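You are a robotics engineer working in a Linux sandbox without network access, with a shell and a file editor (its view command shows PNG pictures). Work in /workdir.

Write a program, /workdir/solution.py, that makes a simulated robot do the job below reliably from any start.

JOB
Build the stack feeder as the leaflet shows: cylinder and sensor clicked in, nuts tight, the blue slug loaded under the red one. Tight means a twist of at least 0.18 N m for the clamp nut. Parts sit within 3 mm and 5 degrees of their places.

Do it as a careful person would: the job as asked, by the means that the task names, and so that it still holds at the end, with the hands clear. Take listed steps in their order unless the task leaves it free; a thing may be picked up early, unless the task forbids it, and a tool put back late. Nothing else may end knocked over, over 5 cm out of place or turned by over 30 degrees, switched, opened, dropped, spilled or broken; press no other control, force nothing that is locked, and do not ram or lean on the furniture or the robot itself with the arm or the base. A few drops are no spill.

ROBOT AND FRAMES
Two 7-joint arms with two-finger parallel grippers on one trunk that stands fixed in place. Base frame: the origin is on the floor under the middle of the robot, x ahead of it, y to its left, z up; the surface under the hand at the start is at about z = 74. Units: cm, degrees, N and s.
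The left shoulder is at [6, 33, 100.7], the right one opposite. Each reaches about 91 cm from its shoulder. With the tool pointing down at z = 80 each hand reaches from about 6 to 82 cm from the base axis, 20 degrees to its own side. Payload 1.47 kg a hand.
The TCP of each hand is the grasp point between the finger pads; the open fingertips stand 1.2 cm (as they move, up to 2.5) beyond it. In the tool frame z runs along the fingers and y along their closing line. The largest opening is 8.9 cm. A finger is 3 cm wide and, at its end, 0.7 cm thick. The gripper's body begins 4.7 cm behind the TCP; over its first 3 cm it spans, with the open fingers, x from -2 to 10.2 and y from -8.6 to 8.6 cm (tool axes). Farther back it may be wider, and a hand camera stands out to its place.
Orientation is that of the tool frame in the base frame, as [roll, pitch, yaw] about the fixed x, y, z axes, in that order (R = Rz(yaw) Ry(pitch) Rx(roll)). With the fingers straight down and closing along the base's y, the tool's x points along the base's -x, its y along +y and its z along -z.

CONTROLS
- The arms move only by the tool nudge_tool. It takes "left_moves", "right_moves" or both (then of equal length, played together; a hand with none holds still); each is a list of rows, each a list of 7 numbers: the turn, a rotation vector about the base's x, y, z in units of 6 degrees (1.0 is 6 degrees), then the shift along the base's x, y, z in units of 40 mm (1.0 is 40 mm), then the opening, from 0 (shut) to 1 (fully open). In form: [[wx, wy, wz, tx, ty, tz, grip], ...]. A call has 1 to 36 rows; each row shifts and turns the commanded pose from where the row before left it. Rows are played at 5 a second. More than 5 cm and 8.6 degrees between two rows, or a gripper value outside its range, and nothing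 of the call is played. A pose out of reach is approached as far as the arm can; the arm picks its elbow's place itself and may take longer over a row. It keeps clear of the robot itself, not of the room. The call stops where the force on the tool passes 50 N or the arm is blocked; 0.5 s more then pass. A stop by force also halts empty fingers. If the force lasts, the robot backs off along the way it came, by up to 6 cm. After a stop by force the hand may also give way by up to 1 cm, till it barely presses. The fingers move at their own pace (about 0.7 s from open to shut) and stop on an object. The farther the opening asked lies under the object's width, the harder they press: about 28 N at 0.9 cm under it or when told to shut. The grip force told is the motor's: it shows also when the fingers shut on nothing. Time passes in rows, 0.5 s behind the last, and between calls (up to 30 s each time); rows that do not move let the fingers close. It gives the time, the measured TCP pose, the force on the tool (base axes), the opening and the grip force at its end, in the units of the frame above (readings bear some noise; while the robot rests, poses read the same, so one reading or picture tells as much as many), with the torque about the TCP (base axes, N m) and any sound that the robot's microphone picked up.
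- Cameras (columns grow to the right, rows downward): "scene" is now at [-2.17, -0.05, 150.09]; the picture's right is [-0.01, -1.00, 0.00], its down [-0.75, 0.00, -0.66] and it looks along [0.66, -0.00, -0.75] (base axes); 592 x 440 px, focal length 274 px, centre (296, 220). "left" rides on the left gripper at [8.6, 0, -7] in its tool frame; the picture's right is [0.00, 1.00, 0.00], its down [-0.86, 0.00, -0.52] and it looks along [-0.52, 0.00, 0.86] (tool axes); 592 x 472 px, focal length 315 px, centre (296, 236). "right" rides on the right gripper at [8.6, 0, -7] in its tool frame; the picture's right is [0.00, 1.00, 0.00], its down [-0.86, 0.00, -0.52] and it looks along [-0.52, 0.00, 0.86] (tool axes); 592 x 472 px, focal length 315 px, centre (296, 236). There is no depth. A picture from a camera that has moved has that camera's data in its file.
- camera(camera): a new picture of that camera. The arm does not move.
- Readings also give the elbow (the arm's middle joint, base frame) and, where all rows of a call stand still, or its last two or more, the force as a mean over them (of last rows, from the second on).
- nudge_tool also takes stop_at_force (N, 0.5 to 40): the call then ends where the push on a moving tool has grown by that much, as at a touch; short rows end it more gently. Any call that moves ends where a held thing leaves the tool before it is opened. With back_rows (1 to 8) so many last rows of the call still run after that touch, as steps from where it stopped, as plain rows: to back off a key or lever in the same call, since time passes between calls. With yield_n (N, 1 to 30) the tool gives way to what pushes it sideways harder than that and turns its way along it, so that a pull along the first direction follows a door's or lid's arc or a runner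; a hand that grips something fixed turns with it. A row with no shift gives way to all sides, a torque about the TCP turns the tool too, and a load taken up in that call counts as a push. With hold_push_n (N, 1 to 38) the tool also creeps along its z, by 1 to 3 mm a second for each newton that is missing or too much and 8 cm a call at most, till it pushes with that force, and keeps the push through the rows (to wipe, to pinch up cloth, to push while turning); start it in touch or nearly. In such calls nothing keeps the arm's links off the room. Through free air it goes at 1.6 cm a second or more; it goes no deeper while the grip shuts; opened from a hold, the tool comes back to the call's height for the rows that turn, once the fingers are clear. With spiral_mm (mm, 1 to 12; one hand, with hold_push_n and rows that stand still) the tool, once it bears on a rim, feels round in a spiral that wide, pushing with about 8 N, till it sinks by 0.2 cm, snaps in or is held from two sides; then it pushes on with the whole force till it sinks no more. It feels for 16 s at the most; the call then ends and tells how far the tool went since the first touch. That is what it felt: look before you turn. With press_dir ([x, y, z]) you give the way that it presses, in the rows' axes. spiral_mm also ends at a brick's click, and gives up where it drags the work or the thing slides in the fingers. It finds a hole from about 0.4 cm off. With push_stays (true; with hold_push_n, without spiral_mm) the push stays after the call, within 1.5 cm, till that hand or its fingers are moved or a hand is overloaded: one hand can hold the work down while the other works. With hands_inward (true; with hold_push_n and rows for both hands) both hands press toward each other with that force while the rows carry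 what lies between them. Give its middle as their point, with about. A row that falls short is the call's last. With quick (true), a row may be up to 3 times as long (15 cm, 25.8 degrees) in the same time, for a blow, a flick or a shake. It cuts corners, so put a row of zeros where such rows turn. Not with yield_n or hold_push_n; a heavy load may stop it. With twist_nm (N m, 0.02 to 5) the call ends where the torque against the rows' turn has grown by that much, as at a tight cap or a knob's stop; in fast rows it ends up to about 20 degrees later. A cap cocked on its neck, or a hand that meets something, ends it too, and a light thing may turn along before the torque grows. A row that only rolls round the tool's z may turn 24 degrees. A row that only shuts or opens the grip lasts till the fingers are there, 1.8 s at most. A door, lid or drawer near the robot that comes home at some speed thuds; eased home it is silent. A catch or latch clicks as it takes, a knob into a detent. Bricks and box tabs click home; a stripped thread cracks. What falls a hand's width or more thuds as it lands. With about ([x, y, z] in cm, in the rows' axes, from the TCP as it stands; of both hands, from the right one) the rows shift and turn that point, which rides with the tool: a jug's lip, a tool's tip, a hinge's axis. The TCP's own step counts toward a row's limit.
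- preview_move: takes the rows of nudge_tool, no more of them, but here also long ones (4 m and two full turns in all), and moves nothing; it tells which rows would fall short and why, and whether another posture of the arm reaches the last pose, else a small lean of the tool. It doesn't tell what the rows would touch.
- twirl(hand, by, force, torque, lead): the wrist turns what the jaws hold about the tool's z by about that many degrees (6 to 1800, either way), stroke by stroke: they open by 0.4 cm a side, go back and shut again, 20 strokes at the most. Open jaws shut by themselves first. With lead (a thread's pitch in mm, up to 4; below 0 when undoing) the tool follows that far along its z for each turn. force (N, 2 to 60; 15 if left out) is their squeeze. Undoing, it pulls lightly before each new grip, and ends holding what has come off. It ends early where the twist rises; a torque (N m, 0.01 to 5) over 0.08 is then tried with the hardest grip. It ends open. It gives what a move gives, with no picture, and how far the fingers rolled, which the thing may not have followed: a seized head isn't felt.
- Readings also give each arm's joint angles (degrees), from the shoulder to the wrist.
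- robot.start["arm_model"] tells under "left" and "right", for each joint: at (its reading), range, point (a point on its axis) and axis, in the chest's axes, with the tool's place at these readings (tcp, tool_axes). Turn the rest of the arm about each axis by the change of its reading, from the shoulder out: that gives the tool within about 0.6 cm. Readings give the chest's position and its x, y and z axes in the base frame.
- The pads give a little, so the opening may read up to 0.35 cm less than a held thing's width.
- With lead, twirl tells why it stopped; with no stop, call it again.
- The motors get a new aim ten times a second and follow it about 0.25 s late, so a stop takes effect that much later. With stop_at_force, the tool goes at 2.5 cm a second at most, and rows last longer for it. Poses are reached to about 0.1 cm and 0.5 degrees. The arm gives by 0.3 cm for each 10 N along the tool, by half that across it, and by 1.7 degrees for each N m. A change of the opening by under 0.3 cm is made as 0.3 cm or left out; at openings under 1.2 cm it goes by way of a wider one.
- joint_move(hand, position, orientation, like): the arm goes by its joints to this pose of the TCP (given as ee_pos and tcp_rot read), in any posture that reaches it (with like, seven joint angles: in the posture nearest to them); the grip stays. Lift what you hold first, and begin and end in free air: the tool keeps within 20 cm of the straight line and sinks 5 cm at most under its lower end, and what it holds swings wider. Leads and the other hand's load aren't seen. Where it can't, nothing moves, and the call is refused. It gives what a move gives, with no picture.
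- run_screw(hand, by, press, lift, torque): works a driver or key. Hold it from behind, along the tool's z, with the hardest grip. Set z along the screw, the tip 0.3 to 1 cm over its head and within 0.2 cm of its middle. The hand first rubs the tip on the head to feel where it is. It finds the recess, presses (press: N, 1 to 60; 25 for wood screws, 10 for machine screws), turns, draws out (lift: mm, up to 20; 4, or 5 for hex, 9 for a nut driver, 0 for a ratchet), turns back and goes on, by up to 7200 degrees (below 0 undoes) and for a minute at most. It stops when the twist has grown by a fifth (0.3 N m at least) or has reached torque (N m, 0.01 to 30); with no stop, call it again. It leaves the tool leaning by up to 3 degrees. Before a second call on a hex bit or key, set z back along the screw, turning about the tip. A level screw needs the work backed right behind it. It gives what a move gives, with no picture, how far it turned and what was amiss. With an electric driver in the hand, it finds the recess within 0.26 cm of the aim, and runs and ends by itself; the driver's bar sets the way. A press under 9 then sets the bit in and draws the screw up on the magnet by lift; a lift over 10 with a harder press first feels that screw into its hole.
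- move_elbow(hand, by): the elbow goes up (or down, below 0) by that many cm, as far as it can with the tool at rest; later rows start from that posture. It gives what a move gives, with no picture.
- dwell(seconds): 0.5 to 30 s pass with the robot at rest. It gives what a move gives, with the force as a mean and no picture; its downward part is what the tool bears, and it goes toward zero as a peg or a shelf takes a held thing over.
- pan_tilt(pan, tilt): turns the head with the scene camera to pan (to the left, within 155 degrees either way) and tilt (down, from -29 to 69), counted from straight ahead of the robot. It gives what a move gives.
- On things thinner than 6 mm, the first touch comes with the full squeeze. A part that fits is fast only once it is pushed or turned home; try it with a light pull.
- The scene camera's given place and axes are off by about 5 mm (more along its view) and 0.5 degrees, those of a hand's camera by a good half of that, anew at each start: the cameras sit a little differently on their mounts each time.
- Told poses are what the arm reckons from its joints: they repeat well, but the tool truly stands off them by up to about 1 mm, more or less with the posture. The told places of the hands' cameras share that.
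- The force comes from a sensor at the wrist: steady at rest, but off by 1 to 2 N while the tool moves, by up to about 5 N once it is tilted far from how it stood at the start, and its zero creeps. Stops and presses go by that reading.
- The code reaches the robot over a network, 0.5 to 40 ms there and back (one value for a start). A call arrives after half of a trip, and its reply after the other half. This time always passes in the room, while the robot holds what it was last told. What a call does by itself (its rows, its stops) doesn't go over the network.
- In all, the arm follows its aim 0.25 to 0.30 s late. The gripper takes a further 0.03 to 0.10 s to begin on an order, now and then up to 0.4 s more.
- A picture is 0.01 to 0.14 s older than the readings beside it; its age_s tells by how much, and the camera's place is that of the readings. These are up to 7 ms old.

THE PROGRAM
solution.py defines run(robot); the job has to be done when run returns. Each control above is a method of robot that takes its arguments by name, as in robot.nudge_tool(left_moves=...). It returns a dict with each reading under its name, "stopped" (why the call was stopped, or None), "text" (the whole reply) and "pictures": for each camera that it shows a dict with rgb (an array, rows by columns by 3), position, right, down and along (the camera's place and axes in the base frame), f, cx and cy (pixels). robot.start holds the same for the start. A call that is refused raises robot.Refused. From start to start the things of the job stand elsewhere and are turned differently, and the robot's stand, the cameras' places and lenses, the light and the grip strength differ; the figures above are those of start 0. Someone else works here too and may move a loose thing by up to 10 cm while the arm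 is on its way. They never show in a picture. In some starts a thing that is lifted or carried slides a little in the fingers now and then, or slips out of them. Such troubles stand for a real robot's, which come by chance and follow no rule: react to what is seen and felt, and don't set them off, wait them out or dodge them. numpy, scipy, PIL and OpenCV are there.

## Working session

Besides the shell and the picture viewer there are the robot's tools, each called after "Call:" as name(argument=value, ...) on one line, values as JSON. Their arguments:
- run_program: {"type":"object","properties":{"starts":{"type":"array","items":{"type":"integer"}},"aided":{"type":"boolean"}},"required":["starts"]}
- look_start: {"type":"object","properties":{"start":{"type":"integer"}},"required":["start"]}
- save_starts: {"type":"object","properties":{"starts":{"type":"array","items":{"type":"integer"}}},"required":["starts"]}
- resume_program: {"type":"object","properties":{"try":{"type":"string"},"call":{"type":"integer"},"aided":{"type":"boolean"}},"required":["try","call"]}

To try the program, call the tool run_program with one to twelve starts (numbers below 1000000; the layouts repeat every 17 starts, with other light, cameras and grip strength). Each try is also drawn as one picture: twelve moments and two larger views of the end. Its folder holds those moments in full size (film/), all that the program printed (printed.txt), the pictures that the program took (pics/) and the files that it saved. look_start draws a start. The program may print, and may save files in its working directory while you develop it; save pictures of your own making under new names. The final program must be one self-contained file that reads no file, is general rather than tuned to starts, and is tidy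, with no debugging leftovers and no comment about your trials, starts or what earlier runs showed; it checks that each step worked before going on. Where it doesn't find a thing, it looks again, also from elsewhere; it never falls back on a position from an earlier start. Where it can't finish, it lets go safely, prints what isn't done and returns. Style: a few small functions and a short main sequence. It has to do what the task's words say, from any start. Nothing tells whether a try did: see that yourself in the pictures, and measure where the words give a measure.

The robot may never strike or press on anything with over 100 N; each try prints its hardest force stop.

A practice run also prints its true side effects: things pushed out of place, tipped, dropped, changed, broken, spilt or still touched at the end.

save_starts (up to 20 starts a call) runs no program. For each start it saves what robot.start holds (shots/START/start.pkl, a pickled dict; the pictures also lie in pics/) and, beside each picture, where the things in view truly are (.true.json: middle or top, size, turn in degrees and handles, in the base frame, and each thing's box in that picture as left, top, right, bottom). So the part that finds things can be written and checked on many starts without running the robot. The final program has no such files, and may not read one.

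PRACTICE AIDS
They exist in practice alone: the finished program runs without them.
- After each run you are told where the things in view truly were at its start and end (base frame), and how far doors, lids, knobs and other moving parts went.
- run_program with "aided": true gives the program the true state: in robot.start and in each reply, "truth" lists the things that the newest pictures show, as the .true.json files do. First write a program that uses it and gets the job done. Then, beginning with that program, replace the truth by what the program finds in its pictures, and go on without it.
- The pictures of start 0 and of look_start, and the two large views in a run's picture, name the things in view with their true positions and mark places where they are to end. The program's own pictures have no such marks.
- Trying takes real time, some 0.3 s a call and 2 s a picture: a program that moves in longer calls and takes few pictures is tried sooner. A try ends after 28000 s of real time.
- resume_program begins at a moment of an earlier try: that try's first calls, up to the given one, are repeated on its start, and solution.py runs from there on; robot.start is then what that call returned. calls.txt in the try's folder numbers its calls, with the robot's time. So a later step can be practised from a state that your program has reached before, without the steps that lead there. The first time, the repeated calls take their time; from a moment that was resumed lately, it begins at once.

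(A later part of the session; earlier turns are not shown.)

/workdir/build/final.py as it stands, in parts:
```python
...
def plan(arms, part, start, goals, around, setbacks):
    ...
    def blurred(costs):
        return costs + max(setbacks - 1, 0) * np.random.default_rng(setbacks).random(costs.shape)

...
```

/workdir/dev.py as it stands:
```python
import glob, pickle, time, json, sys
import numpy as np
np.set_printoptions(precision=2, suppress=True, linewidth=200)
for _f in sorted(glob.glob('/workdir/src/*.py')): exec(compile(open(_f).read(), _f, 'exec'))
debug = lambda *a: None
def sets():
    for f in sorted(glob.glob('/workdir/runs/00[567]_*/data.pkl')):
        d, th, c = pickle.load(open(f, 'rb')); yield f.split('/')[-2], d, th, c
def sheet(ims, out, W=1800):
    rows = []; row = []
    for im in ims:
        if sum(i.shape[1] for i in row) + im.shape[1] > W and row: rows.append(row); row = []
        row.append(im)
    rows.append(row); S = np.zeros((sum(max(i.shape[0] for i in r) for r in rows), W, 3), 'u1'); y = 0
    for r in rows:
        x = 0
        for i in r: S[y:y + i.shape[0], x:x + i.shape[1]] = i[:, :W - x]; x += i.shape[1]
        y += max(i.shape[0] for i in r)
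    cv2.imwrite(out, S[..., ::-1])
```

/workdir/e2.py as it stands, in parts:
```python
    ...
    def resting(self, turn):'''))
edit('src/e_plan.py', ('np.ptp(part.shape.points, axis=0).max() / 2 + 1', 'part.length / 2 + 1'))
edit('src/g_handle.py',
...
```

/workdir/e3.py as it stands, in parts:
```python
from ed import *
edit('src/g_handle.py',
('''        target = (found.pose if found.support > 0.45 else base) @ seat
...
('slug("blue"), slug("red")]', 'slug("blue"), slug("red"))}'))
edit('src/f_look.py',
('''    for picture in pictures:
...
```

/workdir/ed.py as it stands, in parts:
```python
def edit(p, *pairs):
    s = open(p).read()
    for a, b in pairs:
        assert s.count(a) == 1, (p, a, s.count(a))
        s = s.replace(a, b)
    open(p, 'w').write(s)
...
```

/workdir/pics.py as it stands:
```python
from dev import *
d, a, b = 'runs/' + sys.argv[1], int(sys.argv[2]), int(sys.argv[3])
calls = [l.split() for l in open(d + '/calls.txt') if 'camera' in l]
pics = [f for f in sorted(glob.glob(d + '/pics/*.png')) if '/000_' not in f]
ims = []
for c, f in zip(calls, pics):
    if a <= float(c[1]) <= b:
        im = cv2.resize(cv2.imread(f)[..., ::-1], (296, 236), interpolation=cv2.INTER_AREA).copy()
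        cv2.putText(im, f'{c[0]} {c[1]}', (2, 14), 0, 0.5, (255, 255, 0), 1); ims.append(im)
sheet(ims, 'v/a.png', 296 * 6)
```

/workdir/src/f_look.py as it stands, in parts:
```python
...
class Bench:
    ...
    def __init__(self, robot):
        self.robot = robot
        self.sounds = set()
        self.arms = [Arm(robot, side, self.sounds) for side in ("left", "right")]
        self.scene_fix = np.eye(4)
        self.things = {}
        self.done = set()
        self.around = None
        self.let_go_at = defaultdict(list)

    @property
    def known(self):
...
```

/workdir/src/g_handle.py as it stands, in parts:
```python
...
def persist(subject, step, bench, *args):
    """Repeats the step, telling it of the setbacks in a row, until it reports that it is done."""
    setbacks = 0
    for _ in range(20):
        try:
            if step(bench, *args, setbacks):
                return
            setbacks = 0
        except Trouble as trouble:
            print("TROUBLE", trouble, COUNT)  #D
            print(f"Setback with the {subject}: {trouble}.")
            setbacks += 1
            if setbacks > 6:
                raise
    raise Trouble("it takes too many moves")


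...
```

Call:
run_program(starts=[105,124,127,132], aided=true)

```text
start 105: the program ran to its end; ended at 645 s after 456 calls; force stops 0; side effects: none; picture: runs/050_start105/film.png
truly, at the start (base frame, cm): feed pusher middle [65.6, 21.4, 75.1], turned 85.0 degrees; tube bridge middle [73.4, -23.7, 76.3], turned 139.0 degrees; stack tube middle [61.8, -36.9, 79.0], turned -42.0 degrees; test slug middle [52.9, -23.5, 75.2], turned 108.0 degrees; test slug middle [52.0, -14.8, 75.2], turned -24.0 degrees; feed cylinder middle [50.8, 22.6, 75.3], turned -178.0 degrees; light sensor middle [54.2, 2.4, 74.8], turned -11.0 degrees; clamp nut middle [50.0, 14.0, 75.5], turned -101.0 degrees; clamp nut middle [51.7, -33.8, 75.5], turned 68.0 degrees; leaflet middle [82.4, 7.9, 87.3], turned -92.0 degrees
truly, at the end (base frame, cm): feed pusher middle [64.6, -6.9, 76.3], turned -90.0 degrees; tube bridge middle [73.4, -23.7, 76.3], turned 139.0 degrees; stack tube middle [61.8, -36.9, 79.0], turned -42.0 degrees; test slug middle [52.9, -23.5, 75.2], turned 108.0 degrees; test slug middle [52.0, -14.8, 75.2], turned -24.0 degrees; feed cylinder middle [64.5, 0.9, 77.2], turned -90.0 degrees; light sensor middle [54.2, 2.4, 74.8], turned -11.0 degrees; clamp nut middle [50.0, 14.0, 75.5], turned -101.0 degrees; clamp nut middle [51.7, -33.8, 75.5], turned 68.0 degrees; leaflet middle [82.4, 7.9, 87.3], turned -92.0 degrees; camera tray middle [61.5, -59.5, 75.7], turned -90.0 degrees
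n about the tool's z of: [60.0, -320.0]
  sits [0.   0.02 0.02] [-0.  -0.1 -0.2] 0.74 [0.69 0.79]
                                                                                                                                                                                                                                                                                                                                                                                                                                                                                                                                                                                                                                                                                                                                                                                                                                                                                                                                                                                                                                                                                                                                                                                                                                                                                                                                                                                                                                                                                                                                                                                                                                                                                                                                                                                                                                                                                                                                                                                                                                                                                                                                                                                                                                                                                                                                                                                              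                                                                                                  .

start 124: the program ran to its end; ended at 19654 s after 14175 calls; force stops 0; side effects: none; picture: runs/050_start124/film.png
truly, at the start (base frame, cm): feed pusher middle [46.2, 34.0, 75.1], turned -66.0 degrees; tube bridge middle [47.4, 1.8, 76.3], turned 82.0 degrees; stack tube middle [57.4, -26.3, 79.0], turned -54.0 degrees; test slug middle [77.6, 11.4, 75.2], turned -42.0 degrees; test slug middle [58.8, -9.3, 75.2], turned 20.0 degrees; feed cylinder middle [61.6, 32.8, 75.3], turned -131.0 degrees; light sensor middle [54.0, 14.6, 74.8], turned 147.0 degrees; clamp nut middle [50.0, -13.0, 75.5], turned -171.0 degrees; clamp nut middle [45.2, -6.2, 75.5], turned -134.0 degrees; camera tray middle [61.5, -44.5, 75.7], turned -90.0 degrees
truly, at the end (base frame, cm): feed pusher middle [64.5, 8.1, 76.3], turned -90.0 degrees; tube bridge middle [47.4, 1.8, 76.3], turned 82.0 degrees; stack tube middle [57.4, -26.3, 79.0], turned -54.0 degrees; test slug middle [77.6, 11.4, 75.2], turned -42.0 degrees; test slug middle [58.8, -9.3, 75.2], turned 20.0 degrees; feed cylinder middle [64.7, 16.0, 77.9], turned -88.0 degrees; light sensor middle [54.0, 14.6, 74.8], turned 147.0 degrees; clamp nut middle [50.0, -13.0, 75.5], turned -171.0 degrees; clamp nut middle [45.2, -6.2, 75.5], turned -134.0 degrees; leaflet middle [93.8, 5.1, 87.3], turned -85.0 degrees; camera tray middle [61.5, -44.5, 75.7], turned -90.0 degrees
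, in click_in
    raise Trouble("it does not click in")
<run_path>.Trouble: it does not click in

                                                                                                                                                                                                                                                                                                                                                                                                                                                                                                                                                                                                                                                                                                                                                                                                                                                                                                                                                                                                                                                                                                                                                                                                                                                                                                                                                                                                                                                                                                                                                                                                                                                                                                                                                                                                                                                                                                                                                                                                                                                                                                                                                                                                                                                                                                                                                                                              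                                                                                                  .

start 127: the program ran to its end; ended at 32608 s after 21975 calls; force stops 0; side effects: none; picture: runs/050_start127/film.png
truly, at the start (base frame, cm): feed pusher middle [48.7, 12.1, 75.1], turned -153.0 degrees; tube bridge middle [60.5, -24.9, 76.3], turned 102.0 degrees; stack tube middle [49.2, -18.5, 79.0], turned 94.0 degrees; test slug middle [47.8, -26.5, 75.2], turned -56.0 degrees; test slug middle [48.4, -6.4, 75.2], turned 159.0 degrees; feed cylinder middle [72.7, 21.0, 75.3], turned 50.0 degrees; light sensor middle [48.8, 5.3, 74.8], turned 39.0 degrees; clamp nut middle [54.4, 1.5, 75.5], turned -30.0 degrees; clamp nut middle [71.1, -19.0, 75.5], turned -24.0 degrees
truly, at the end (base frame, cm): feed pusher middle [44.4, -0.2, 75.1], turned -60.0 degrees; tube bridge middle [60.5, -24.9, 76.3], turned 102.0 degrees; stack tube middle [49.2, -18.5, 79.0], turned 94.0 degrees; test slug middle [47.8, -26.5, 75.2], turned -56.0 degrees; test slug middle [48.4, -6.4, 75.2], turned 159.0 degrees; feed cylinder middle [57.6, 22.2, 75.8], turned -180.0 degrees; light sensor middle [48.8, 5.3, 74.8], turned 39.0 degrees; clamp nut middle [54.4, 1.5, 75.5], turned -30.0 degrees
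persist
    raise Trouble("it takes too many moves")
<run_path>.Trouble: it takes too many moves

                                                                                                                                                                                                                                                                                                                                                                                                                                                                                                                                                                                                                                                                                                                                                                                                                                                                                                                                                                                                                                                                                                                                                                                                                                                                                                                                                                                                                                                                                                                                                                                                                                                                                                                                                                                                                                                                                                                                                                                                                                                                                                                                                                                                                                                                                                                                                                                              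                                                                                                  .

start 132: the program ran to its end; ended at 4258 s after 2962 calls; force stops 0; side effects: none; picture: runs/050_start132/film.png
truly, at the start (base frame, cm): feed pusher middle [46.6, 17.6, 75.1], turned -42.0 degrees; tube bridge middle [52.6, -26.3, 76.3], turned -77.0 degrees; stack tube middle [76.3, -34.6, 79.0], turned 77.0 degrees; test slug middle [73.3, -26.6, 75.2], turned -178.0 degrees; test slug middle [76.7, -17.1, 75.2], turned -122.0 degrees; feed cylinder middle [58.7, 24.0, 75.3], turned 102.0 degrees; light sensor middle [50.5, -0.6, 74.8], turned 90.0 degrees; clamp nut middle [50.4, -8.3, 75.5], turned 108.0 degrees; clamp nut middle [50.9, 10.6, 75.5], turned -20.0 degrees
truly, at the end (base frame, cm): feed pusher middle [64.5, -1.7, 76.3], turned -90.0 degrees; tube bridge middle [52.6, -26.3, 76.3], turned -77.0 degrees; stack tube middle [76.3, -34.6, 79.0], turned 77.0 degrees; test slug middle [73.3, -26.6, 75.2], turned -178.0 degrees; test slug middle [76.7, -17.1, 75.2], turned -122.0 degrees; feed cylinder middle [64.5, 5.9, 77.2], turned -90.0 degrees; light sensor middle [50.5, -0.6, 74.8], turned 90.0 degrees; clamp nut middle [50.4, -8.3, 75.5], turned 108.0 degrees; clamp nut middle [50.9, 10.6, 75.5], turned -20.0 degrees; leaflet middle [94.5, -0.9, 87.3], turned -85.0 degrees; camera tray middle [61.5, -54.5, 75.7], turned -90.0 degrees
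n about the tool's z of: [330.0, -50.0]
  sits [0.01 0.01 0.03] [-0.2 -0.1 -0.3] 0.74 [0.79 0.69]
                                                                                                                                                                                                                                                                                                                                                                                                                                                                                                                                                                                                                                                                                                                                                                                                                                                                                                                                                                                                                                                                                                                                                                                                                                                                                                                                                                                                                                                                                                                                                                                                                                                                                                                                                                                                                                                                                                                                                                                                                                                                                                                                                                                                                                                                                                                                                                                              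                                                                                                  .
```

```bash
cd /workdir && cp build/final_v2.py solution.py; for s in 105 124 127 132; do echo "--- $s"; grep -E '^(Setback|TROUBLE)' runs/050_start$s/printed.txt | grep Setback | cut -c1-90 | sort | uniq -c | sort -rn | head -8; done; for s in 105 124 127 132; do echo "--- $s"; grep -E '^(PROBE|  RESULT|Setback|plan|  confirm)' runs/050_start$s/printed.txt | cut -c1-70 | grep -v '^  confirm.*\[ *-\?0\.[01][0-9 ]* *-\?0\.[01]' | head -32; done
```

```text
--- 105
--- 124
     38 Setback with the pusher: it does not go in.
      3 Setback with the pusher: it is nowhere to be seen.
      3 Setback with the pusher: it does not sit in its place.
      3 Setback with the cylinder: it does not sit in its place.
      3 Setback with the cylinder: it does not click in.
      2 Setback with the cylinder: it does not go in.
      1 Setback with the pusher: it has been moved.
      1 Setback with the cylinder: the pusher is no longer in its place.
--- 127
     35 Setback with the pusher: it does not sit in its place.
     25 Setback with the pusher: it does not go in.
      5 Setback with the cylinder: the pusher is no longer in its place.
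      4 Setback with the pusher: it is nowhere to be seen.
      4 Setback with the cylinder: it does not click in.
      3 Setback with the cylinder: it takes too many moves.
      1 Setback with the pusher: no hand can get at it.
      1 Setback with the cylinder: stopped in row 7 (left hand): the force on the tool changed by 
--- 132
      4 Setback with the pusher: it does not sit in its place.
      1 Setback with the pusher: it is nowhere to be seen.
      1 Setback with the cylinder: the pusher is no longer in its place.
      1 Setback with the cylinder: it does not go in.
--- 105
plan pusher left True 4 pick lean [-0. -0. -0.] 277.0 place lean [-0. 
plan cylinder left False 2.2 pick lean [-22.  -1.  -0.] 194.0 place le
plan cylinder left True 2.2 pick lean [-0. -0. -0.] 126.0 place lean [
PROBE 0 0 low [0.03 0.04 1.02]
  RESULT [ 0.08 -0.05  0.16] False
  confirm pusher [ 0.02 -0.    0.01] 0.87
PROBE 0.25 0 low [ 0.29 -0.01  1.45]
  RESULT [-0.07 -0.2   1.05] False
PROBE -0.25 0 low [-0.23  0.    1.07]
  RESULT [-0.25  0.09  0.69] False
PROBE 0 0.12 low [0.05 0.18 1.08]
  RESULT [-0.22  0.07  0.71] False
PROBE 0 -0.12 low [ 0.05 -0.13  1.1 ]
  RESULT [-0.13 -0.33  1.12] False
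PROBE 0.2 0.12 low [0.27 0.14 1.51]
  RESULT [-0.13 -0.07  1.11] False
PROBE -0.2 0.12 low [-0.18  0.15  1.12]
  RESULT [-0.43 -0.08  1.12] False
PROBE 0.2 -0.12 low [ 0.19 -0.06  1.46]
  RESULT [-0.13 -0.32  1.16] False
PROBE -0.2 -0.12 low [-0.24 -0.08  1.18]
  RESULT [-0.33 -0.35  1.17] False
--- 124
plan pusher left True 4 pick lean [ 0. -0.  0.] 112.0 place lean [-0. 
plan cylinder left False 2.2 pick lean [-15. -17.  -0.] 227.0 place le
plan cylinder left True 2.2 pick lean [-0. -0. -0.] 135.0 place lean [
PROBE 0 0 low [-0.02  0.02  1.01]
  RESULT [ 0.07 -0.05  0.24] False
PROBE 0.25 0 low [0.26 0.01 0.65]
  RESULT [0.01 0.03 0.16] False
PROBE -0.25 0 low [-0.21  0.02  1.28]
  RESULT [-0.35 -0.19  1.03] False
PROBE 0 0.12 low [-0.02  0.13  0.58]
  RESULT [0.2  0.13 0.34] False
PROBE 0 -0.12 low [ 0.02 -0.03  1.01]
  RESULT [-0.02  0.1   1.  ] False
  confirm pusher [-0.01  0.    0.03] 0.88
PROBE 0.2 0.12 low [0.17 0.13 1.02]
  RESULT [0.12 0.1  1.02] False
PROBE -0.2 0.12 low [-0.14  0.17  1.27]
  RESULT [-0.36  0.01  1.14] False
PROBE 0.2 -0.12 low [ 0.24 -0.1   0.99]
  RESULT [ 0.07 -0.26  1.02] False
PROBE -0.2 -0.12 low [-0.16 -0.12  1.33]
  RESULT [-0.03 -0.32  1.02] False
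Setback with the cylinder: it does not click in.
plan cylinder left False 2.2 pick lean [10. -1.  0.] 105.0 place lean 
plan cylinder left True 2.2 pick lean [-0.  0.  0.] 224.0 place lean [
PROBE 0 0 low [-0.03  0.03  0.98]
  RESULT [-0.08 -0.05  0.21] False
PROBE 0.25 0 low [ 0.28 -0.03  1.43]
  RESULT [ 0.07 -0.19  1.05] False
PROBE -0.25 0 low [-0.2   0.01  1.3 ]
  RESULT [-0.21 -0.11  1.02] False
PROBE 0 0.12 low [0.04 0.17 1.36]
--- 127
plan pusher right True 4 pick lean [ 0. -0.  0.] 201.0 place lean [ 0.
plan cylinder left False 2.2 pick lean [-0. -0. -0.] 240.0 place lean 
plan cylinder left False 2.2 pick lean [ 11. -19.   0.] 136.0 place le
plan cylinder left True 2.2 pick lean [-0.  0.  0.] 244.0 place lean [
PROBE 0 0 low [ 0.09 -0.04  0.95]
  RESULT [-0.07 -0.03  0.34] False
PROBE 0.25 0 low [ 0.25 -0.03  1.03]
  RESULT [-0.02  0.02  0.19] False
PROBE -0.25 0 low [-0.24 -0.04  1.4 ]
  RESULT [-0.26 -0.26  1.17] False
PROBE 0 0.12 low [0.01 0.07 0.7 ]
  RESULT [0.24 0.11 0.27] False
  confirm pusher [-0.06 -0.25  0.04] 0.77
PROBE 0 -0.12 low [ 0.02 -0.16  1.57]
  RESULT [-0.02 -0.28  1.23] False
PROBE 0.2 0.12 low [0.23 0.15 1.22]
  RESULT [0.31 0.25 0.35] False
PROBE -0.2 0.12 low [-0.2   0.25  1.39]
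  RESULT [-0.46 -0.04  1.43] False
PROBE 0.2 -0.12 low [ 0.21 -0.07  1.4 ]
  RESULT [ 0.15 -0.18  1.27] False
PROBE -0.2 -0.12 low [-0.18 -0.06  1.61]
  RESULT [-0.56 -0.31  1.53] False
  confirm pusher [ 0.02 -0.2   0.19] 0.69
  confirm pusher [ 0.01 -0.22  0.09] 0.59
  confirm pusher [-0.02 -0.25  0.18] 0.66
Setback with the cylinder: it does not go in.
plan cylinder left True 2.2 pick lean [-0. -0. -0.] 243.0 place lean [
PROBE 0 0 low [-0.06 -0.04  1.39]
  RESULT [-0.26 -0.26  1.11] False
PROBE 0.25 0 low [0.28 0.03 1.48]
  RESULT [-0.14 -0.2   1.09] False
--- 132
plan pusher left True 4 pick lean [-0. -0. -0.] 159.0 place lean [-0. 
plan cylinder left False 2.2 pick lean [-5. 22.  0.] 293.0 place lean 
plan cylinder left True 2.2 pick lean [-0.  0.  0.] 214.0 place lean [
PROBE 0 0 low [-0.   -0.04  0.2 ]
  RESULT [-0.   -0.04  0.2 ] False
PROBE 0.25 0 low [0.26 0.08 1.49]
  RESULT [ 0.03 -0.04  1.02] False
PROBE -0.25 0 low [-0.19 -0.01  1.06]
  RESULT [-0.34  0.04  0.98] False
PROBE 0 0.12 low [0.02 0.2  1.02]
  RESULT [-0.15  0.12  1.02] False
PROBE 0 -0.12 low [ 0.04 -0.09  1.37]
  RESULT [-0.1  -0.04  1.06] False
PROBE 0.2 0.12 low [0.26 0.11 1.17]
  RESULT [0.14 0.02 1.06] False
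PROBE -0.2 0.12 low [-0.12  0.21  1.25]
  RESULT [-0.26  0.19  1.09] False
PROBE 0.2 -0.12 low [ 0.3  -0.01  1.48]
  RESULT [-0.05 -0.18  1.37] False
PROBE -0.2 -0.12 low [-0.2  -0.06  1.51]
  RESULT [-0.55 -0.33  1.41] False
  confirm pusher [ 0.02 -0.49  0.09] 0.72
Setback with the cylinder: the pusher is no longer in its place.
Setback with the pusher: it is nowhere to be seen.
plan pusher right False 4 pick lean [ 0. -0.  0.] 118.0 place lean [-0
plan pusher right True 4 pick lean [-0. -0. -0.] 172.0 place lean [-0.
PROBE 0 0 low [-0.02  0.09  0.9 ]
  RESULT [ 0.11 -0.09  0.27] False
PROBE 0.25 0 low [0.23 0.05 0.01]
  RESULT [0.23 0.05 0.01] False
PROBE -0.25 0 low [-0.27  0.02  0.56]
  RESULT [ 0.13 -0.    0.22] False
```

```bash
cd /workdir && python - <<'EOF'
from ed import *
edit('src/f_look.py', ("        self.let_go_at = defaultdict(list)\n", "        self.let_go_at = defaultdict(list)\n        self.steps_left = 80\n"))
edit('src/g_handle.py',
 ('''    for _ in range(20):
        try:
''', '''    while bench.steps_left:
        bench.steps_left -= 1
        try:
'''),
 ("if setbacks > 6:", "if setbacks > 14:"))
edit('src/e_plan.py', ("costs + max(setbacks - 1, 0) * np", "costs + np.clip(setbacks - 1, 0, 5) * np"))
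EOF
cat src/*.py | grep -v '#D$' > build/final.py && python lint.py; awk 'length>120' build/final.py; diff build/final_v2.py build/final.py; cp build/final.py solution.py; cp build/final.py build/final_v3.py; md5sum solution.py; rm -f runs/050_*/dbg_* runs/050_*/hold_*; df -h /workdir | tail -1
```

```text
long adjust 24
long plan 31
unused def run
137 functions
805c805
<         return costs + max(setbacks - 1, 0) * np.random.default_rng(setbacks).random(costs.shape)
---
>         return costs + np.clip(setbacks - 1, 0, 5) * np.random.default_rng(setbacks).random(costs.shape)
868a869
>         self.steps_left = 80
1327c1328,1329
<     for _ in range(20):
---
>     while bench.steps_left:
>         bench.steps_left -= 1
1335c1337
<             if setbacks > 6:
---
>             if setbacks > 14:
45f544be5353f41ace1aa9d9f33c41cb  solution.py
/dev/vda        252G  9.0G   73G  12% /
```

Call:
run_program(starts=[136,137,138,139,140,141,142,143,144,145,146,126])

```text
start 136: the program ran to its end; ended at 1284 s after 509 calls; force stops 0; side effects: none; picture: runs/051_start136/film.png
truly, at the start (base frame, cm): feed pusher middle [47.7, 14.4, 75.1], turned 74.0 degrees; tube bridge middle [71.5, -18.1, 76.3], turned 166.0 degrees; stack tube middle [73.9, -1.7, 79.0], turned 131.0 degrees; test slug middle [46.8, 0.7, 75.2], turned -3.0 degrees; test slug middle [54.9, -29.9, 75.2], turned 12.0 degrees; feed cylinder middle [63.0, 33.1, 75.3], turned 179.0 degrees; light sensor middle [53.0, -10.1, 74.8], turned 16.0 degrees; clamp nut middle [52.7, -22.0, 75.5], turned 2.0 degrees; clamp nut middle [53.5, 5.6, 75.5], turned 64.0 degrees
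truly, at the end (base frame, cm): feed pusher middle [64.5, 3.2, 76.3], turned -90.0 degrees; tube bridge middle [64.6, -2.0, 77.5], turned 90.0 degrees; stack tube middle [64.6, -2.0, 83.7], turned 120.0 degrees; test slug middle [64.5, -2.0, 76.4], turned -39.0 degrees; test slug middle [64.7, -2.0, 78.9], turned -14.0 degrees; feed cylinder middle [64.5, 10.9, 77.2], turned -90.0 degrees; light sensor middle [68.3, -7.2, 77.4], turned -91.0 degrees; clamp nut middle [68.7, -2.0, 80.2], turned -20.0 degrees; clamp nut middle [60.3, -2.0, 80.2], turned 58.0 degrees; camera tray middle [61.5, -49.5, 75.7], turned -90.0 degrees
Setback with the cylinder: it has been moved.
The stack feeder is built.

start 137: the program ran to its end; ended at 1621 s after 631 calls; force stops 0; side effects: none; picture: runs/051_start137/film.png
truly, at the start (base frame, cm): feed pusher middle [52.9, -11.8, 75.1], turned 1.0 degrees; tube bridge middle [59.5, -30.8, 76.3], turned -8.0 degrees; stack tube middle [75.2, -32.6, 79.0], turned 100.0 degrees; test slug middle [51.3, -23.3, 75.2], turned -136.0 degrees; test slug middle [64.4, -16.6, 75.2], turned 42.0 degrees; feed cylinder middle [83.1, 22.1, 75.3], turned -27.0 degrees; light sensor middle [62.3, 29.9, 74.8], turned -59.0 degrees; clamp nut middle [72.8, -26.1, 75.5], turned -19.0 degrees; clamp nut middle [59.1, 9.9, 75.5], turned 67.0 degrees
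truly, at the end (base frame, cm): feed pusher middle [69.5, -1.8, 76.3], turned -90.0 degrees; tube bridge middle [69.5, -7.0, 77.5], turned -90.0 degrees; stack tube middle [69.4, -7.0, 83.7], turned 129.0 degrees; test slug middle [69.4, -7.0, 78.9], turned 176.0 degrees; feed cylinder middle [69.5, 5.9, 77.2], turned -90.0 degrees; light sensor middle [73.3, -12.2, 77.4], turned -89.0 degrees; clamp nut middle [73.7, -7.0, 80.2], turned 46.0 degrees; clamp nut middle [65.3, -7.0, 80.2], turned 47.0 degrees; camera tray middle [66.5, -54.5, 75.7], turned -90.0 degrees
Setback with the sensor: the right hand did not get to its aim.
Setback with the blue slug: it has been moved.
The stack feeder is built.

start 138: the program ran to its end; ended at 1324 s after 522 calls; force stops 0; side effects: none; picture: runs/051_start138/film.png
truly, at the start (base frame, cm): feed pusher middle [50.8, 35.0, 75.1], turned -2.0 degrees; tube bridge middle [69.1, -34.2, 76.3], turned -89.0 degrees; stack tube middle [49.7, -22.4, 79.0], turned -177.0 degrees; test slug middle [47.1, 0.9, 75.2], turned -62.0 degrees; test slug middle [41.5, -23.3, 75.2], turned 24.0 degrees; feed cylinder middle [45.9, 14.3, 75.3], turned 44.0 degrees; light sensor middle [37.5, 24.0, 74.8], turned -176.0 degrees; clamp nut middle [39.6, -6.5, 75.5], turned 35.0 degrees; clamp nut middle [73.1, -16.8, 75.5], turned 35.0 degrees
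truly, at the end (base frame, cm): feed pusher middle [59.5, -1.8, 76.3], turned -90.0 degrees; tube bridge middle [59.5, -7.0, 77.5], turned -90.0 degrees; stack tube middle [59.6, -7.0, 83.7], turned -169.0 degrees; test slug middle [59.4, -6.9, 76.4], turned -70.0 degrees; test slug middle [59.6, -6.9, 78.9], turned 29.0 degrees; feed cylinder middle [59.5, 5.9, 77.2], turned -90.0 degrees; light sensor middle [63.3, -12.2, 77.4], turned -90.0 degrees; clamp nut middle [55.3, -7.0, 80.2], turned 23.0 degrees; camera tray middle [56.5, -54.5, 75.7], turned -90.0 degrees
Setback with the blue slug: it has been moved.
The stack feeder is built.

start 139: the program ran to its end; ended at 1293 s after 497 calls; force stops 0; side effects: none; picture: runs/051_start139/film.png
truly, at the start (base frame, cm): feed pusher middle [65.6, 21.4, 75.1], turned 85.0 degrees; tube bridge middle [73.4, -23.7, 76.3], turned 139.0 degrees; stack tube middle [61.8, -36.9, 79.0], turned -42.0 degrees; test slug middle [52.9, -23.5, 75.2], turned 108.0 degrees; test slug middle [52.0, -14.8, 75.2], turned -24.0 degrees; feed cylinder middle [50.8, 22.6, 75.3], turned -178.0 degrees; light sensor middle [54.2, 2.4, 74.8], turned -11.0 degrees; clamp nut middle [50.0, 14.0, 75.5], turned -101.0 degrees; clamp nut middle [51.7, -33.8, 75.5], turned 68.0 degrees
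truly, at the end (base frame, cm): feed pusher middle [64.5, -6.8, 76.3], turned -90.0 degrees; tube bridge middle [64.5, -12.0, 77.5], turned -91.0 degrees; stack tube middle [64.5, -12.0, 83.7], turned -13.0 degrees; test slug middle [64.5, -12.0, 76.4], turned 120.0 degrees; test slug middle [64.4, -11.9, 78.9], turned -58.0 degrees; feed cylinder middle [64.5, 0.9, 77.2], turned -90.0 degrees; light sensor middle [68.3, -17.2, 77.4], turned -91.0 degrees; clamp nut middle [68.7, -12.0, 80.2], turned -128.0 degrees; clamp nut middle [60.3, -12.0, 80.2], turned 55.0 degrees; camera tray middle [61.5, -59.5, 75.7], turned -90.0 degrees
Setback with the near nut: it has been moved.
The stack feeder is built.

start 140: the program ran to its end; ended at 1259 s after 480 calls; force stops 0; side effects: none; picture: runs/051_start140/film.png
truly, at the start (base frame, cm): feed pusher middle [50.4, 34.8, 75.1], turned 80.0 degrees; tube bridge middle [52.6, -22.0, 76.3], turned -124.0 degrees; stack tube middle [70.8, -31.9, 79.0], turned -166.0 degrees; test slug middle [42.1, 9.2, 75.2], turned -137.0 degrees; test slug middle [40.2, -28.1, 75.2], turned -131.0 degrees; feed cylinder middle [56.0, 23.9, 75.3], turned 168.0 degrees; light sensor middle [46.1, 17.1, 74.8], turned -20.0 degrees; clamp nut middle [38.9, 20.1, 75.5], turned -13.0 degrees; clamp nut middle [40.1, -1.0, 75.5], turned -86.0 degrees; camera tray middle [56.5, -54.5, 75.7], turned -90.0 degrees
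truly, at the end (base frame, cm): feed pusher middle [59.5, -1.8, 76.3], turned -90.0 degrees; tube bridge middle [59.5, -7.0, 77.5], turned -91.0 degrees; stack tube middle [59.5, -6.9, 83.7], turned -134.0 degrees; test slug middle [59.4, -7.1, 76.4], turned -165.0 degrees; test slug middle [59.5, -6.9, 78.9], turned -134.0 degrees; feed cylinder middle [59.5, 5.9, 77.2], turned -90.0 degrees; light sensor middle [63.3, -12.2, 77.4], turned -91.0 degrees; clamp nut middle [55.3, -7.0, 80.2], turned -57.0 degrees; camera tray middle [56.5, -54.5, 75.7], turned -90.0 degrees
The stack feeder is built.

start 141: the program ran to its end; ended at 1235 s after 465 calls; force stops 0; side effects: none; picture: runs/051_start141/film.png
truly, at the start (base frame, cm): feed pusher middle [46.2, 34.0, 75.1], turned -66.0 degrees; tube bridge middle [47.4, 1.8, 76.3], turned 82.0 degrees; stack tube middle [57.4, -26.3, 79.0], turned -54.0 degrees; test slug middle [77.6, 11.4, 75.2], turned -42.0 degrees; test slug middle [58.8, -9.3, 75.2], turned 20.0 degrees; feed cylinder middle [61.6, 32.8, 75.3], turned -131.0 degrees; light sensor middle [54.0, 14.6, 74.8], turned 147.0 degrees; clamp nut middle [50.0, -13.0, 75.5], turned -171.0 degrees; clamp nut middle [45.2, -6.2, 75.5], turned -134.0 degrees
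truly, at the end (base frame, cm): feed pusher middle [64.5, 8.2, 76.3], turned -90.0 degrees; tube bridge middle [64.5, 3.1, 77.5], turned 90.0 degrees; stack tube middle [64.5, 3.1, 83.7], turned -29.0 degrees; test slug middle [64.4, 3.1, 78.9], turned 25.0 degrees; feed cylinder middle [64.5, 15.9, 77.2], turned -90.0 degrees; light sensor middle [68.3, -2.2, 77.4], turned -90.0 degrees; clamp nut middle [60.3, 3.0, 80.2], turned 167.0 degrees; clamp nut middle [68.7, 3.0, 80.2], turned -138.0 degrees; camera tray middle [61.5, -44.5, 75.7], turned -90.0 degrees
The stack feeder is built.

start 142: the program ran to its end; ended at 1394 s after 564 calls; force stops 0; side effects: none; picture: runs/051_start142/film.png
truly, at the start (base frame, cm): feed pusher middle [47.8, 14.8, 75.1], turned 72.0 degrees; tube bridge middle [49.6, -9.1, 76.3], turned -17.0 degrees; stack tube middle [68.0, -21.0, 79.0], turned 114.0 degrees; test slug middle [56.9, -32.3, 75.2], turned -169.0 degrees; test slug middle [64.2, -30.1, 75.2], turned -27.0 degrees; feed cylinder middle [69.4, 24.6, 75.3], turned 2.0 degrees; light sensor middle [68.7, 38.8, 74.8], turned 133.0 degrees; clamp nut middle [51.0, -18.8, 75.5], turned 144.0 degrees; clamp nut middle [61.0, -19.5, 75.5], turned 114.0 degrees
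truly, at the end (base frame, cm): feed pusher middle [64.5, -1.7, 76.3], turned -90.0 degrees; tube bridge middle [64.5, -7.0, 77.5], turned -90.0 degrees; stack tube middle [64.6, -7.0, 83.7], turned 126.0 degrees; test slug middle [64.6, -7.0, 76.4], turned -139.0 degrees; test slug middle [64.6, -6.9, 78.9], turned -17.0 degrees; feed cylinder middle [64.5, 5.9, 77.2], turned -90.0 degrees; light sensor middle [68.3, -12.2, 77.4], turned -90.0 degrees; clamp nut middle [68.7, -7.0, 80.2], turned 118.0 degrees; clamp nut middle [60.3, -7.0, 80.2], turned 116.0 degrees; camera tray middle [61.5, -54.5, 75.7], turned -90.0 degrees
Setback with the cylinder: stopped in row 10 (left hand): the held thing left the tool; the commanded pose is now the measured one.
Setback with the bridge: stopped in row 5 (right hand): the held thing left the tool; the commanded pose is now the measured one.
The stack feeder is built.

start 143: the program ran to its end; ended at 1293 s after 479 calls; force stops 0; side effects: none; picture: runs/051_start143/film.png
truly, at the start (base frame, cm): feed pusher middle [44.6, 11.5, 75.1], turned -35.0 degrees; tube bridge middle [53.7, -15.4, 76.3], turned -51.0 degrees; stack tube middle [65.2, -14.7, 79.0], turned -28.0 degrees; test slug middle [46.5, -2.6, 75.2], turned 111.0 degrees; test slug middle [40.3, 19.2, 75.2], turned -70.0 degrees; feed cylinder middle [57.0, 31.2, 75.3], turned 17.0 degrees; light sensor middle [46.7, 24.3, 74.8], turned -44.0 degrees; clamp nut middle [66.6, -7.7, 75.5], turned 68.0 degrees; clamp nut middle [39.8, -16.5, 75.5], turned -158.0 degrees
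truly, at the end (base frame, cm): feed pusher middle [59.5, 8.2, 76.3], turned -90.0 degrees; tube bridge middle [59.5, 3.1, 77.5], turned -90.0 degrees; stack tube middle [59.6, 3.0, 83.7], turned 0.0 degrees; test slug middle [59.5, 3.0, 78.9], turned -53.0 degrees; feed cylinder middle [59.5, 15.9, 77.2], turned -90.0 degrees; light sensor middle [63.3, -2.2, 77.4], turned -91.0 degrees; clamp nut middle [55.3, 3.0, 80.2], turned 22.0 degrees; clamp nut middle [63.7, 3.0, 80.2], turned -133.0 degrees; camera tray middle [56.5, -44.5, 75.7], turned -90.0 degrees
The stack feeder is built.

start 144: the program ran to its end; ended at 1286 s after 519 calls; force stops 0; side effects: none; picture: runs/051_start144/film.png
truly, at the start (base frame, cm): feed pusher middle [48.7, 12.1, 75.1], turned -153.0 degrees; tube bridge middle [60.5, -24.9, 76.3], turned 102.0 degrees; stack tube middle [49.2, -18.5, 79.0], turned 94.0 degrees; test slug middle [47.8, -26.5, 75.2], turned -56.0 degrees; test slug middle [48.4, -6.4, 75.2], turned 159.0 degrees; feed cylinder middle [72.7, 21.0, 75.3], turned 50.0 degrees; light sensor middle [48.8, 5.3, 74.8], turned 39.0 degrees; clamp nut middle [54.4, 1.5, 75.5], turned -30.0 degrees; clamp nut middle [71.1, -19.0, 75.5], turned -24.0 degrees
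truly, at the end (base frame, cm): feed pusher middle [64.5, -1.8, 76.3], turned -90.0 degrees; tube bridge middle [64.5, -6.9, 77.5], turned 90.0 degrees; stack tube middle [64.5, -6.9, 83.7], turned 102.0 degrees; test slug middle [64.4, -7.0, 78.9], turned 145.0 degrees; feed cylinder middle [64.5, 5.9, 77.2], turned -90.0 degrees; light sensor middle [68.3, -12.2, 77.4], turned -89.0 degrees; clamp nut middle [60.3, -7.0, 80.2], turned -51.0 degrees; clamp nut middle [68.7, -7.0, 80.2], turned -37.0 degrees; camera tray middle [61.5, -54.5, 75.7], turned -90.0 degrees
The stack feeder is built.

start 145: the program ran to its end; ended at 1471 s after 573 calls; force stops 0; side effects: none; picture: runs/051_start145/film.png
truly, at the start (base frame, cm): feed pusher middle [73.5, 28.5, 75.1], turned -45.0 degrees; tube bridge middle [62.6, -12.7, 76.3], turned 20.0 degrees; stack tube middle [75.0, -14.6, 79.0], turned 125.0 degrees; test slug middle [53.6, 12.2, 75.2], turned -94.0 degrees; test slug middle [53.8, 0.2, 75.2], turned 65.0 degrees; feed cylinder middle [59.1, 42.0, 75.3], turned 169.0 degrees; light sensor middle [46.9, 17.8, 74.8], turned 128.0 degrees; clamp nut middle [57.8, 29.2, 75.5], turned 95.0 degrees; clamp nut middle [75.5, -7.1, 75.5], turned 84.0 degrees
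truly, at the end (base frame, cm): feed pusher middle [64.5, 8.2, 76.3], turned -90.0 degrees; tube bridge middle [64.5, 3.0, 77.5], turned 90.0 degrees; stack tube middle [64.6, 3.1, 83.7], turned 127.0 degrees; test slug middle [64.6, 3.0, 78.9], turned -8.0 degrees; feed cylinder middle [64.5, 15.9, 77.2], turned -90.0 degrees; light sensor middle [68.3, -2.2, 77.4], turned -91.0 degrees; clamp nut middle [60.3, 3.0, 80.2], turned 58.0 degrees; clamp nut middle [68.7, 3.0, 80.2], turned 27.0 degrees; camera tray middle [61.5, -44.5, 75.7], turned -90.0 degrees
Setback with the cylinder: it does not go in.
The stack feeder is built.

start 146: the program ran to its end; ended at 1380 s after 545 calls; force stops 0; side effects: none; picture: runs/051_start146/film.png
truly, at the start (base frame, cm): feed pusher middle [58.1, 7.3, 75.1], turned -50.0 degrees; tube bridge middle [66.4, -29.7, 76.3], turned 93.0 degrees; stack tube middle [79.7, -32.7, 79.0], turned 131.0 degrees; test slug middle [54.8, -19.8, 75.2], turned 69.0 degrees; test slug middle [55.2, -37.2, 75.2], turned -164.0 degrees; feed cylinder middle [75.5, 25.9, 75.3], turned 101.0 degrees; light sensor middle [66.6, 23.3, 74.8], turned 126.0 degrees; clamp nut middle [70.5, 14.1, 75.5], turned -66.0 degrees; clamp nut middle [60.3, -13.4, 75.5], turned -63.0 degrees
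truly, at the end (base frame, cm): feed pusher middle [69.5, -6.8, 76.3], turned -90.0 degrees; tube bridge middle [69.5, -12.0, 77.5], turned 90.0 degrees; stack tube middle [69.5, -12.0, 83.7], turned 164.0 degrees; test slug middle [69.5, -11.8, 76.4], turned 78.0 degrees; feed cylinder middle [69.5, 0.9, 77.2], turned -90.0 degrees; light sensor middle [73.3, -17.2, 77.4], turned -90.0 degrees; clamp nut middle [65.3, -12.0, 80.2], turned -124.0 degrees; clamp nut middle [73.7, -12.0, 80.2], turned -80.0 degrees
Setback with the red slug: stopped in row 10 (right hand): the held thing left the tool; the commanded pose is now the measured one.
The stack feeder is built.

start 126: the program ran to its end; ended at 1308 s after 499 calls; force stops 0; side effects: none; picture: runs/051_start126/film.png
truly, at the start (base frame, cm): feed pusher middle [44.6, 11.5, 75.1], turned -35.0 degrees; tube bridge middle [53.7, -15.4, 76.3], turned -51.0 degrees; stack tube middle [65.2, -14.7, 79.0], turned -28.0 degrees; test slug middle [46.5, -2.6, 75.2], turned 111.0 degrees; test slug middle [40.3, 19.2, 75.2], turned -70.0 degrees; feed cylinder middle [57.0, 31.2, 75.3], turned 17.0 degrees; light sensor middle [46.7, 24.3, 74.8], turned -44.0 degrees; clamp nut middle [66.6, -7.7, 75.5], turned 68.0 degrees; clamp nut middle [39.8, -16.5, 75.5], turned -158.0 degrees
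truly, at the end (base frame, cm): feed pusher middle [59.5, 8.2, 76.3], turned -90.0 degrees; tube bridge middle [59.6, 3.0, 77.5], turned -90.0 degrees; stack tube middle [59.6, 3.0, 83.7], turned 10.0 degrees; test slug middle [59.5, 3.1, 78.9], turned -56.0 degrees; feed cylinder middle [59.5, 15.9, 77.2], turned -90.0 degrees; light sensor middle [63.3, -2.2, 77.4], turned -90.0 degrees; clamp nut middle [55.3, 3.0, 80.2], turned 4.0 degrees; clamp nut middle [63.7, 3.0, 80.2], turned -136.0 degrees; camera tray middle [56.5, -44.5, 75.7], turned -90.0 degrees
The stack feeder is built.
```

```bash
cd /workdir; for d in runs/03[58]* runs/04[028]*; do echo "$(basename $d): $(grep -E '^(=====.*slug|  outlet|  pushed)' $d/printed.txt | sed -E 's/^===== (b|r).*/|\1/; s/^  outlet ([-0-9.]+).*/\1/; s/^  pushed.*/p/' | tr '\n' ' ')"; done; awk '{$1=$1};1' runs/051_start137/calls.txt | awk 'NR>1{d=$2-p; if(d>14) print prev, "->", $0} {p=$2; prev=$0}' | head -20
```

```text
035_start60: |b -0.08 -0.06 |r -0.06 
035_start61: 
035_start62: 
035_start63: |b 0.08 0.06 |r 0.2 p p p 0.02 
035_start64: |b 0.08 0.12 |r 0.2 p p p p 0.06 
035_start65: |b -0.14 -0.16 |r -0.24 
035_start66: |b 0.34 0.34 |r 0.0 
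035_start67: |b -0.08 -0.06 |r -0.08 
038_start61: 
038_start62: |b -0.06 -0.06 |r -0.18 
038_start68: |b 0.26 0.24 |r 0.26 p p p 0.02 
038_start70: |b 0.16 0.16 |r -0.02 
038_start71: |b 0.12 0.1 |r -0.12 
038_start72: |b -0.1 -0.22 |r -0.12 
038_start73: |b 0.08 0.12 |r 0.02 
038_start74: |b 0.18 0.18 |r 0.24 p p p p 0.08 
038_start75: |b 0.12 0.12 |r 0.18 
038_start76: |b -0.02 0.02 |r 0.04 
038_start77: |b 0.0 0.02 |r 0.12 
038_start86: |b -0.12 -0.12 |r -0.1 
040_start100: |b -0.04 -0.1 |r -0.06 
040_start101: |b 0.08 0.14 |r -0.02 
040_start102: |b -0.1 -0.04 |r -0.06 
040_start103: |b 0.4 0.38 |r 0.34 p p p p -0.14 
040_start104: |b 0.0 0.0 |r -0.04 
040_start105: |b -0.16 -0.18 |r -0.2 
040_start106: |b 0.06 0.12 |r 0.08 
040_start107: |b 0.08 0.12 |r 0.04 
040_start108: |b 0.28 0.22 |r 0.38 p p p p 0.02 
040_start109: |b -0.04 -0.04 |r -0.1 
040_start110: |b 0.02 -0.14 |r -0.2 
040_start111: |b 0.1 0.04 |r 0.04 
042_start112: |b -0.04 -0.04 |r -0.1 
042_start119: |b -0.02 0.04 |r 0.0 
042_start120: |b -0.26 -0.22 |r -0.2 
048_start100: |b -0.08 -0.08 |r -0.1 
048_start103: |b -0.16 -0.18 |r -0.1 
048_start105: |b -0.12 -0.12 |r -0.06 
048_start110: |b 0.0 -0.1 |r -0.22 
218 432.9 s nudge_tool -> 219 450.4 s nudge_tool
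231 464.0 s nudge_tool -> 232 481.3 s nudge_tool
244 494.2 s nudge_tool -> 245 511.9 s nudge_tool
266 553.7 s camera -> 267 584.8 s nudge_tool
273 595.7 s camera -> 274 628.2 s nudge_tool
347 763.0 s nudge_tool -> 348 777.8 s nudge_tool
431 944.8 s nudge_tool -> 432 1007.2 s twirl
434 1011.0 s nudge_tool -> 435 1072.7 s twirl
475 1162.2 s nudge_tool -> 476 1179.3 s nudge_tool
481 1188.3 s nudge_tool -> 482 1251.8 s twirl
484 1255.2 s nudge_tool -> 485 1318.0 s twirl
```

View /workdir/runs/051_start137/film.png

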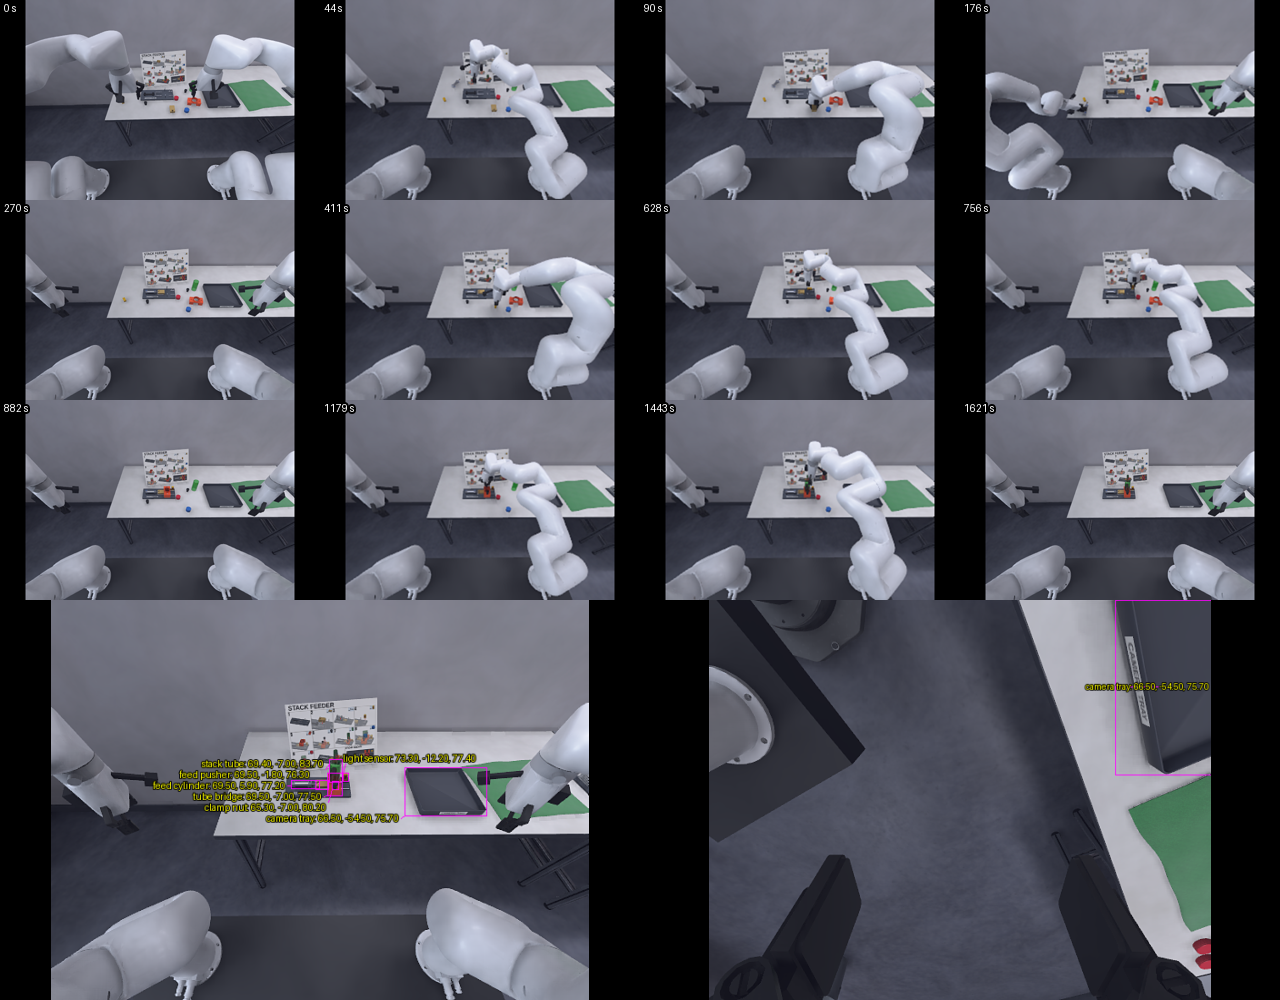

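```bash
cd /workdir && python pics.py 051_start137 395 760; awk '{$1=$1};1' runs/051_start137/calls.txt | sed -n '205,300p' | tr '\n' ';' | sed 's/ s nudge_tool/ n/g; s/ s dwell/ d/g; s/ s camera/ CAM/g'
```

```text
205 417.5 n;206 421.2 n;207 422.3 n;208 423.3 d;209 423.4 CAM;210 424.8 n;211 425.8 d;212 425.8 CAM;213 427.2 n;214 428.2 d;215 428.2 CAM;216 431.1 n;217 432.1 d;218 432.9 n;219 450.4 n;220 451.6 n;221 452.5 n;222 453.6 n;223 454.9 n;224 455.9 d;225 455.9 CAM;226 457.5 n;227 458.6 d;228 458.6 CAM;229 462.2 n;230 463.2 d;231 464.0 n;232 481.3 n;233 482.6 n;234 483.7 n;235 484.7 n;236 485.8 n;237 486.9 d;238 486.9 CAM;239 488.6 n;240 489.6 d;241 489.6 CAM;242 492.4 n;243 493.4 d;244 494.2 n;245 511.9 n;246 513.1 n;247 514.4 n;248 515.4 n;249 516.9 n;250 520.9 n;251 521.9 d;252 521.9 CAM;253 529.7 n;254 530.4 n;255 531.5 d;256 531.5 CAM;257 536.5 n;258 538.2 s joint_move;259 538.2 CAM;260 543.1 n;261 544.1 d;262 544.1 CAM;263 551.9 n;264 552.6 n;265 553.7 d;266 553.7 CAM;267 584.8 n;268 585.8 d;269 585.8 CAM;270 593.7 n;271 594.6 n;272 595.7 d;273 595.7 CAM;274 628.2 n;275 629.4 n;276 630.4 d;277 630.4 CAM;278 631.6 n;279 634.2 n;280 635.1 n;281 636.3 n;282 638.6 n;283 639.4 n;284 642.5 n;285 643.6 d;286 643.6 CAM;287 645.1 n;288 648.1 n;289 649.1 d;290 649.8 n;291 650.8 n;292 652.3 n;293 657.1 n;294 658.8 s joint_move;295 658.8 CAM;296 663.7 n;297 664.7 d;298 664.7 CAM;299 672.5 n;300 673.3 n;
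```

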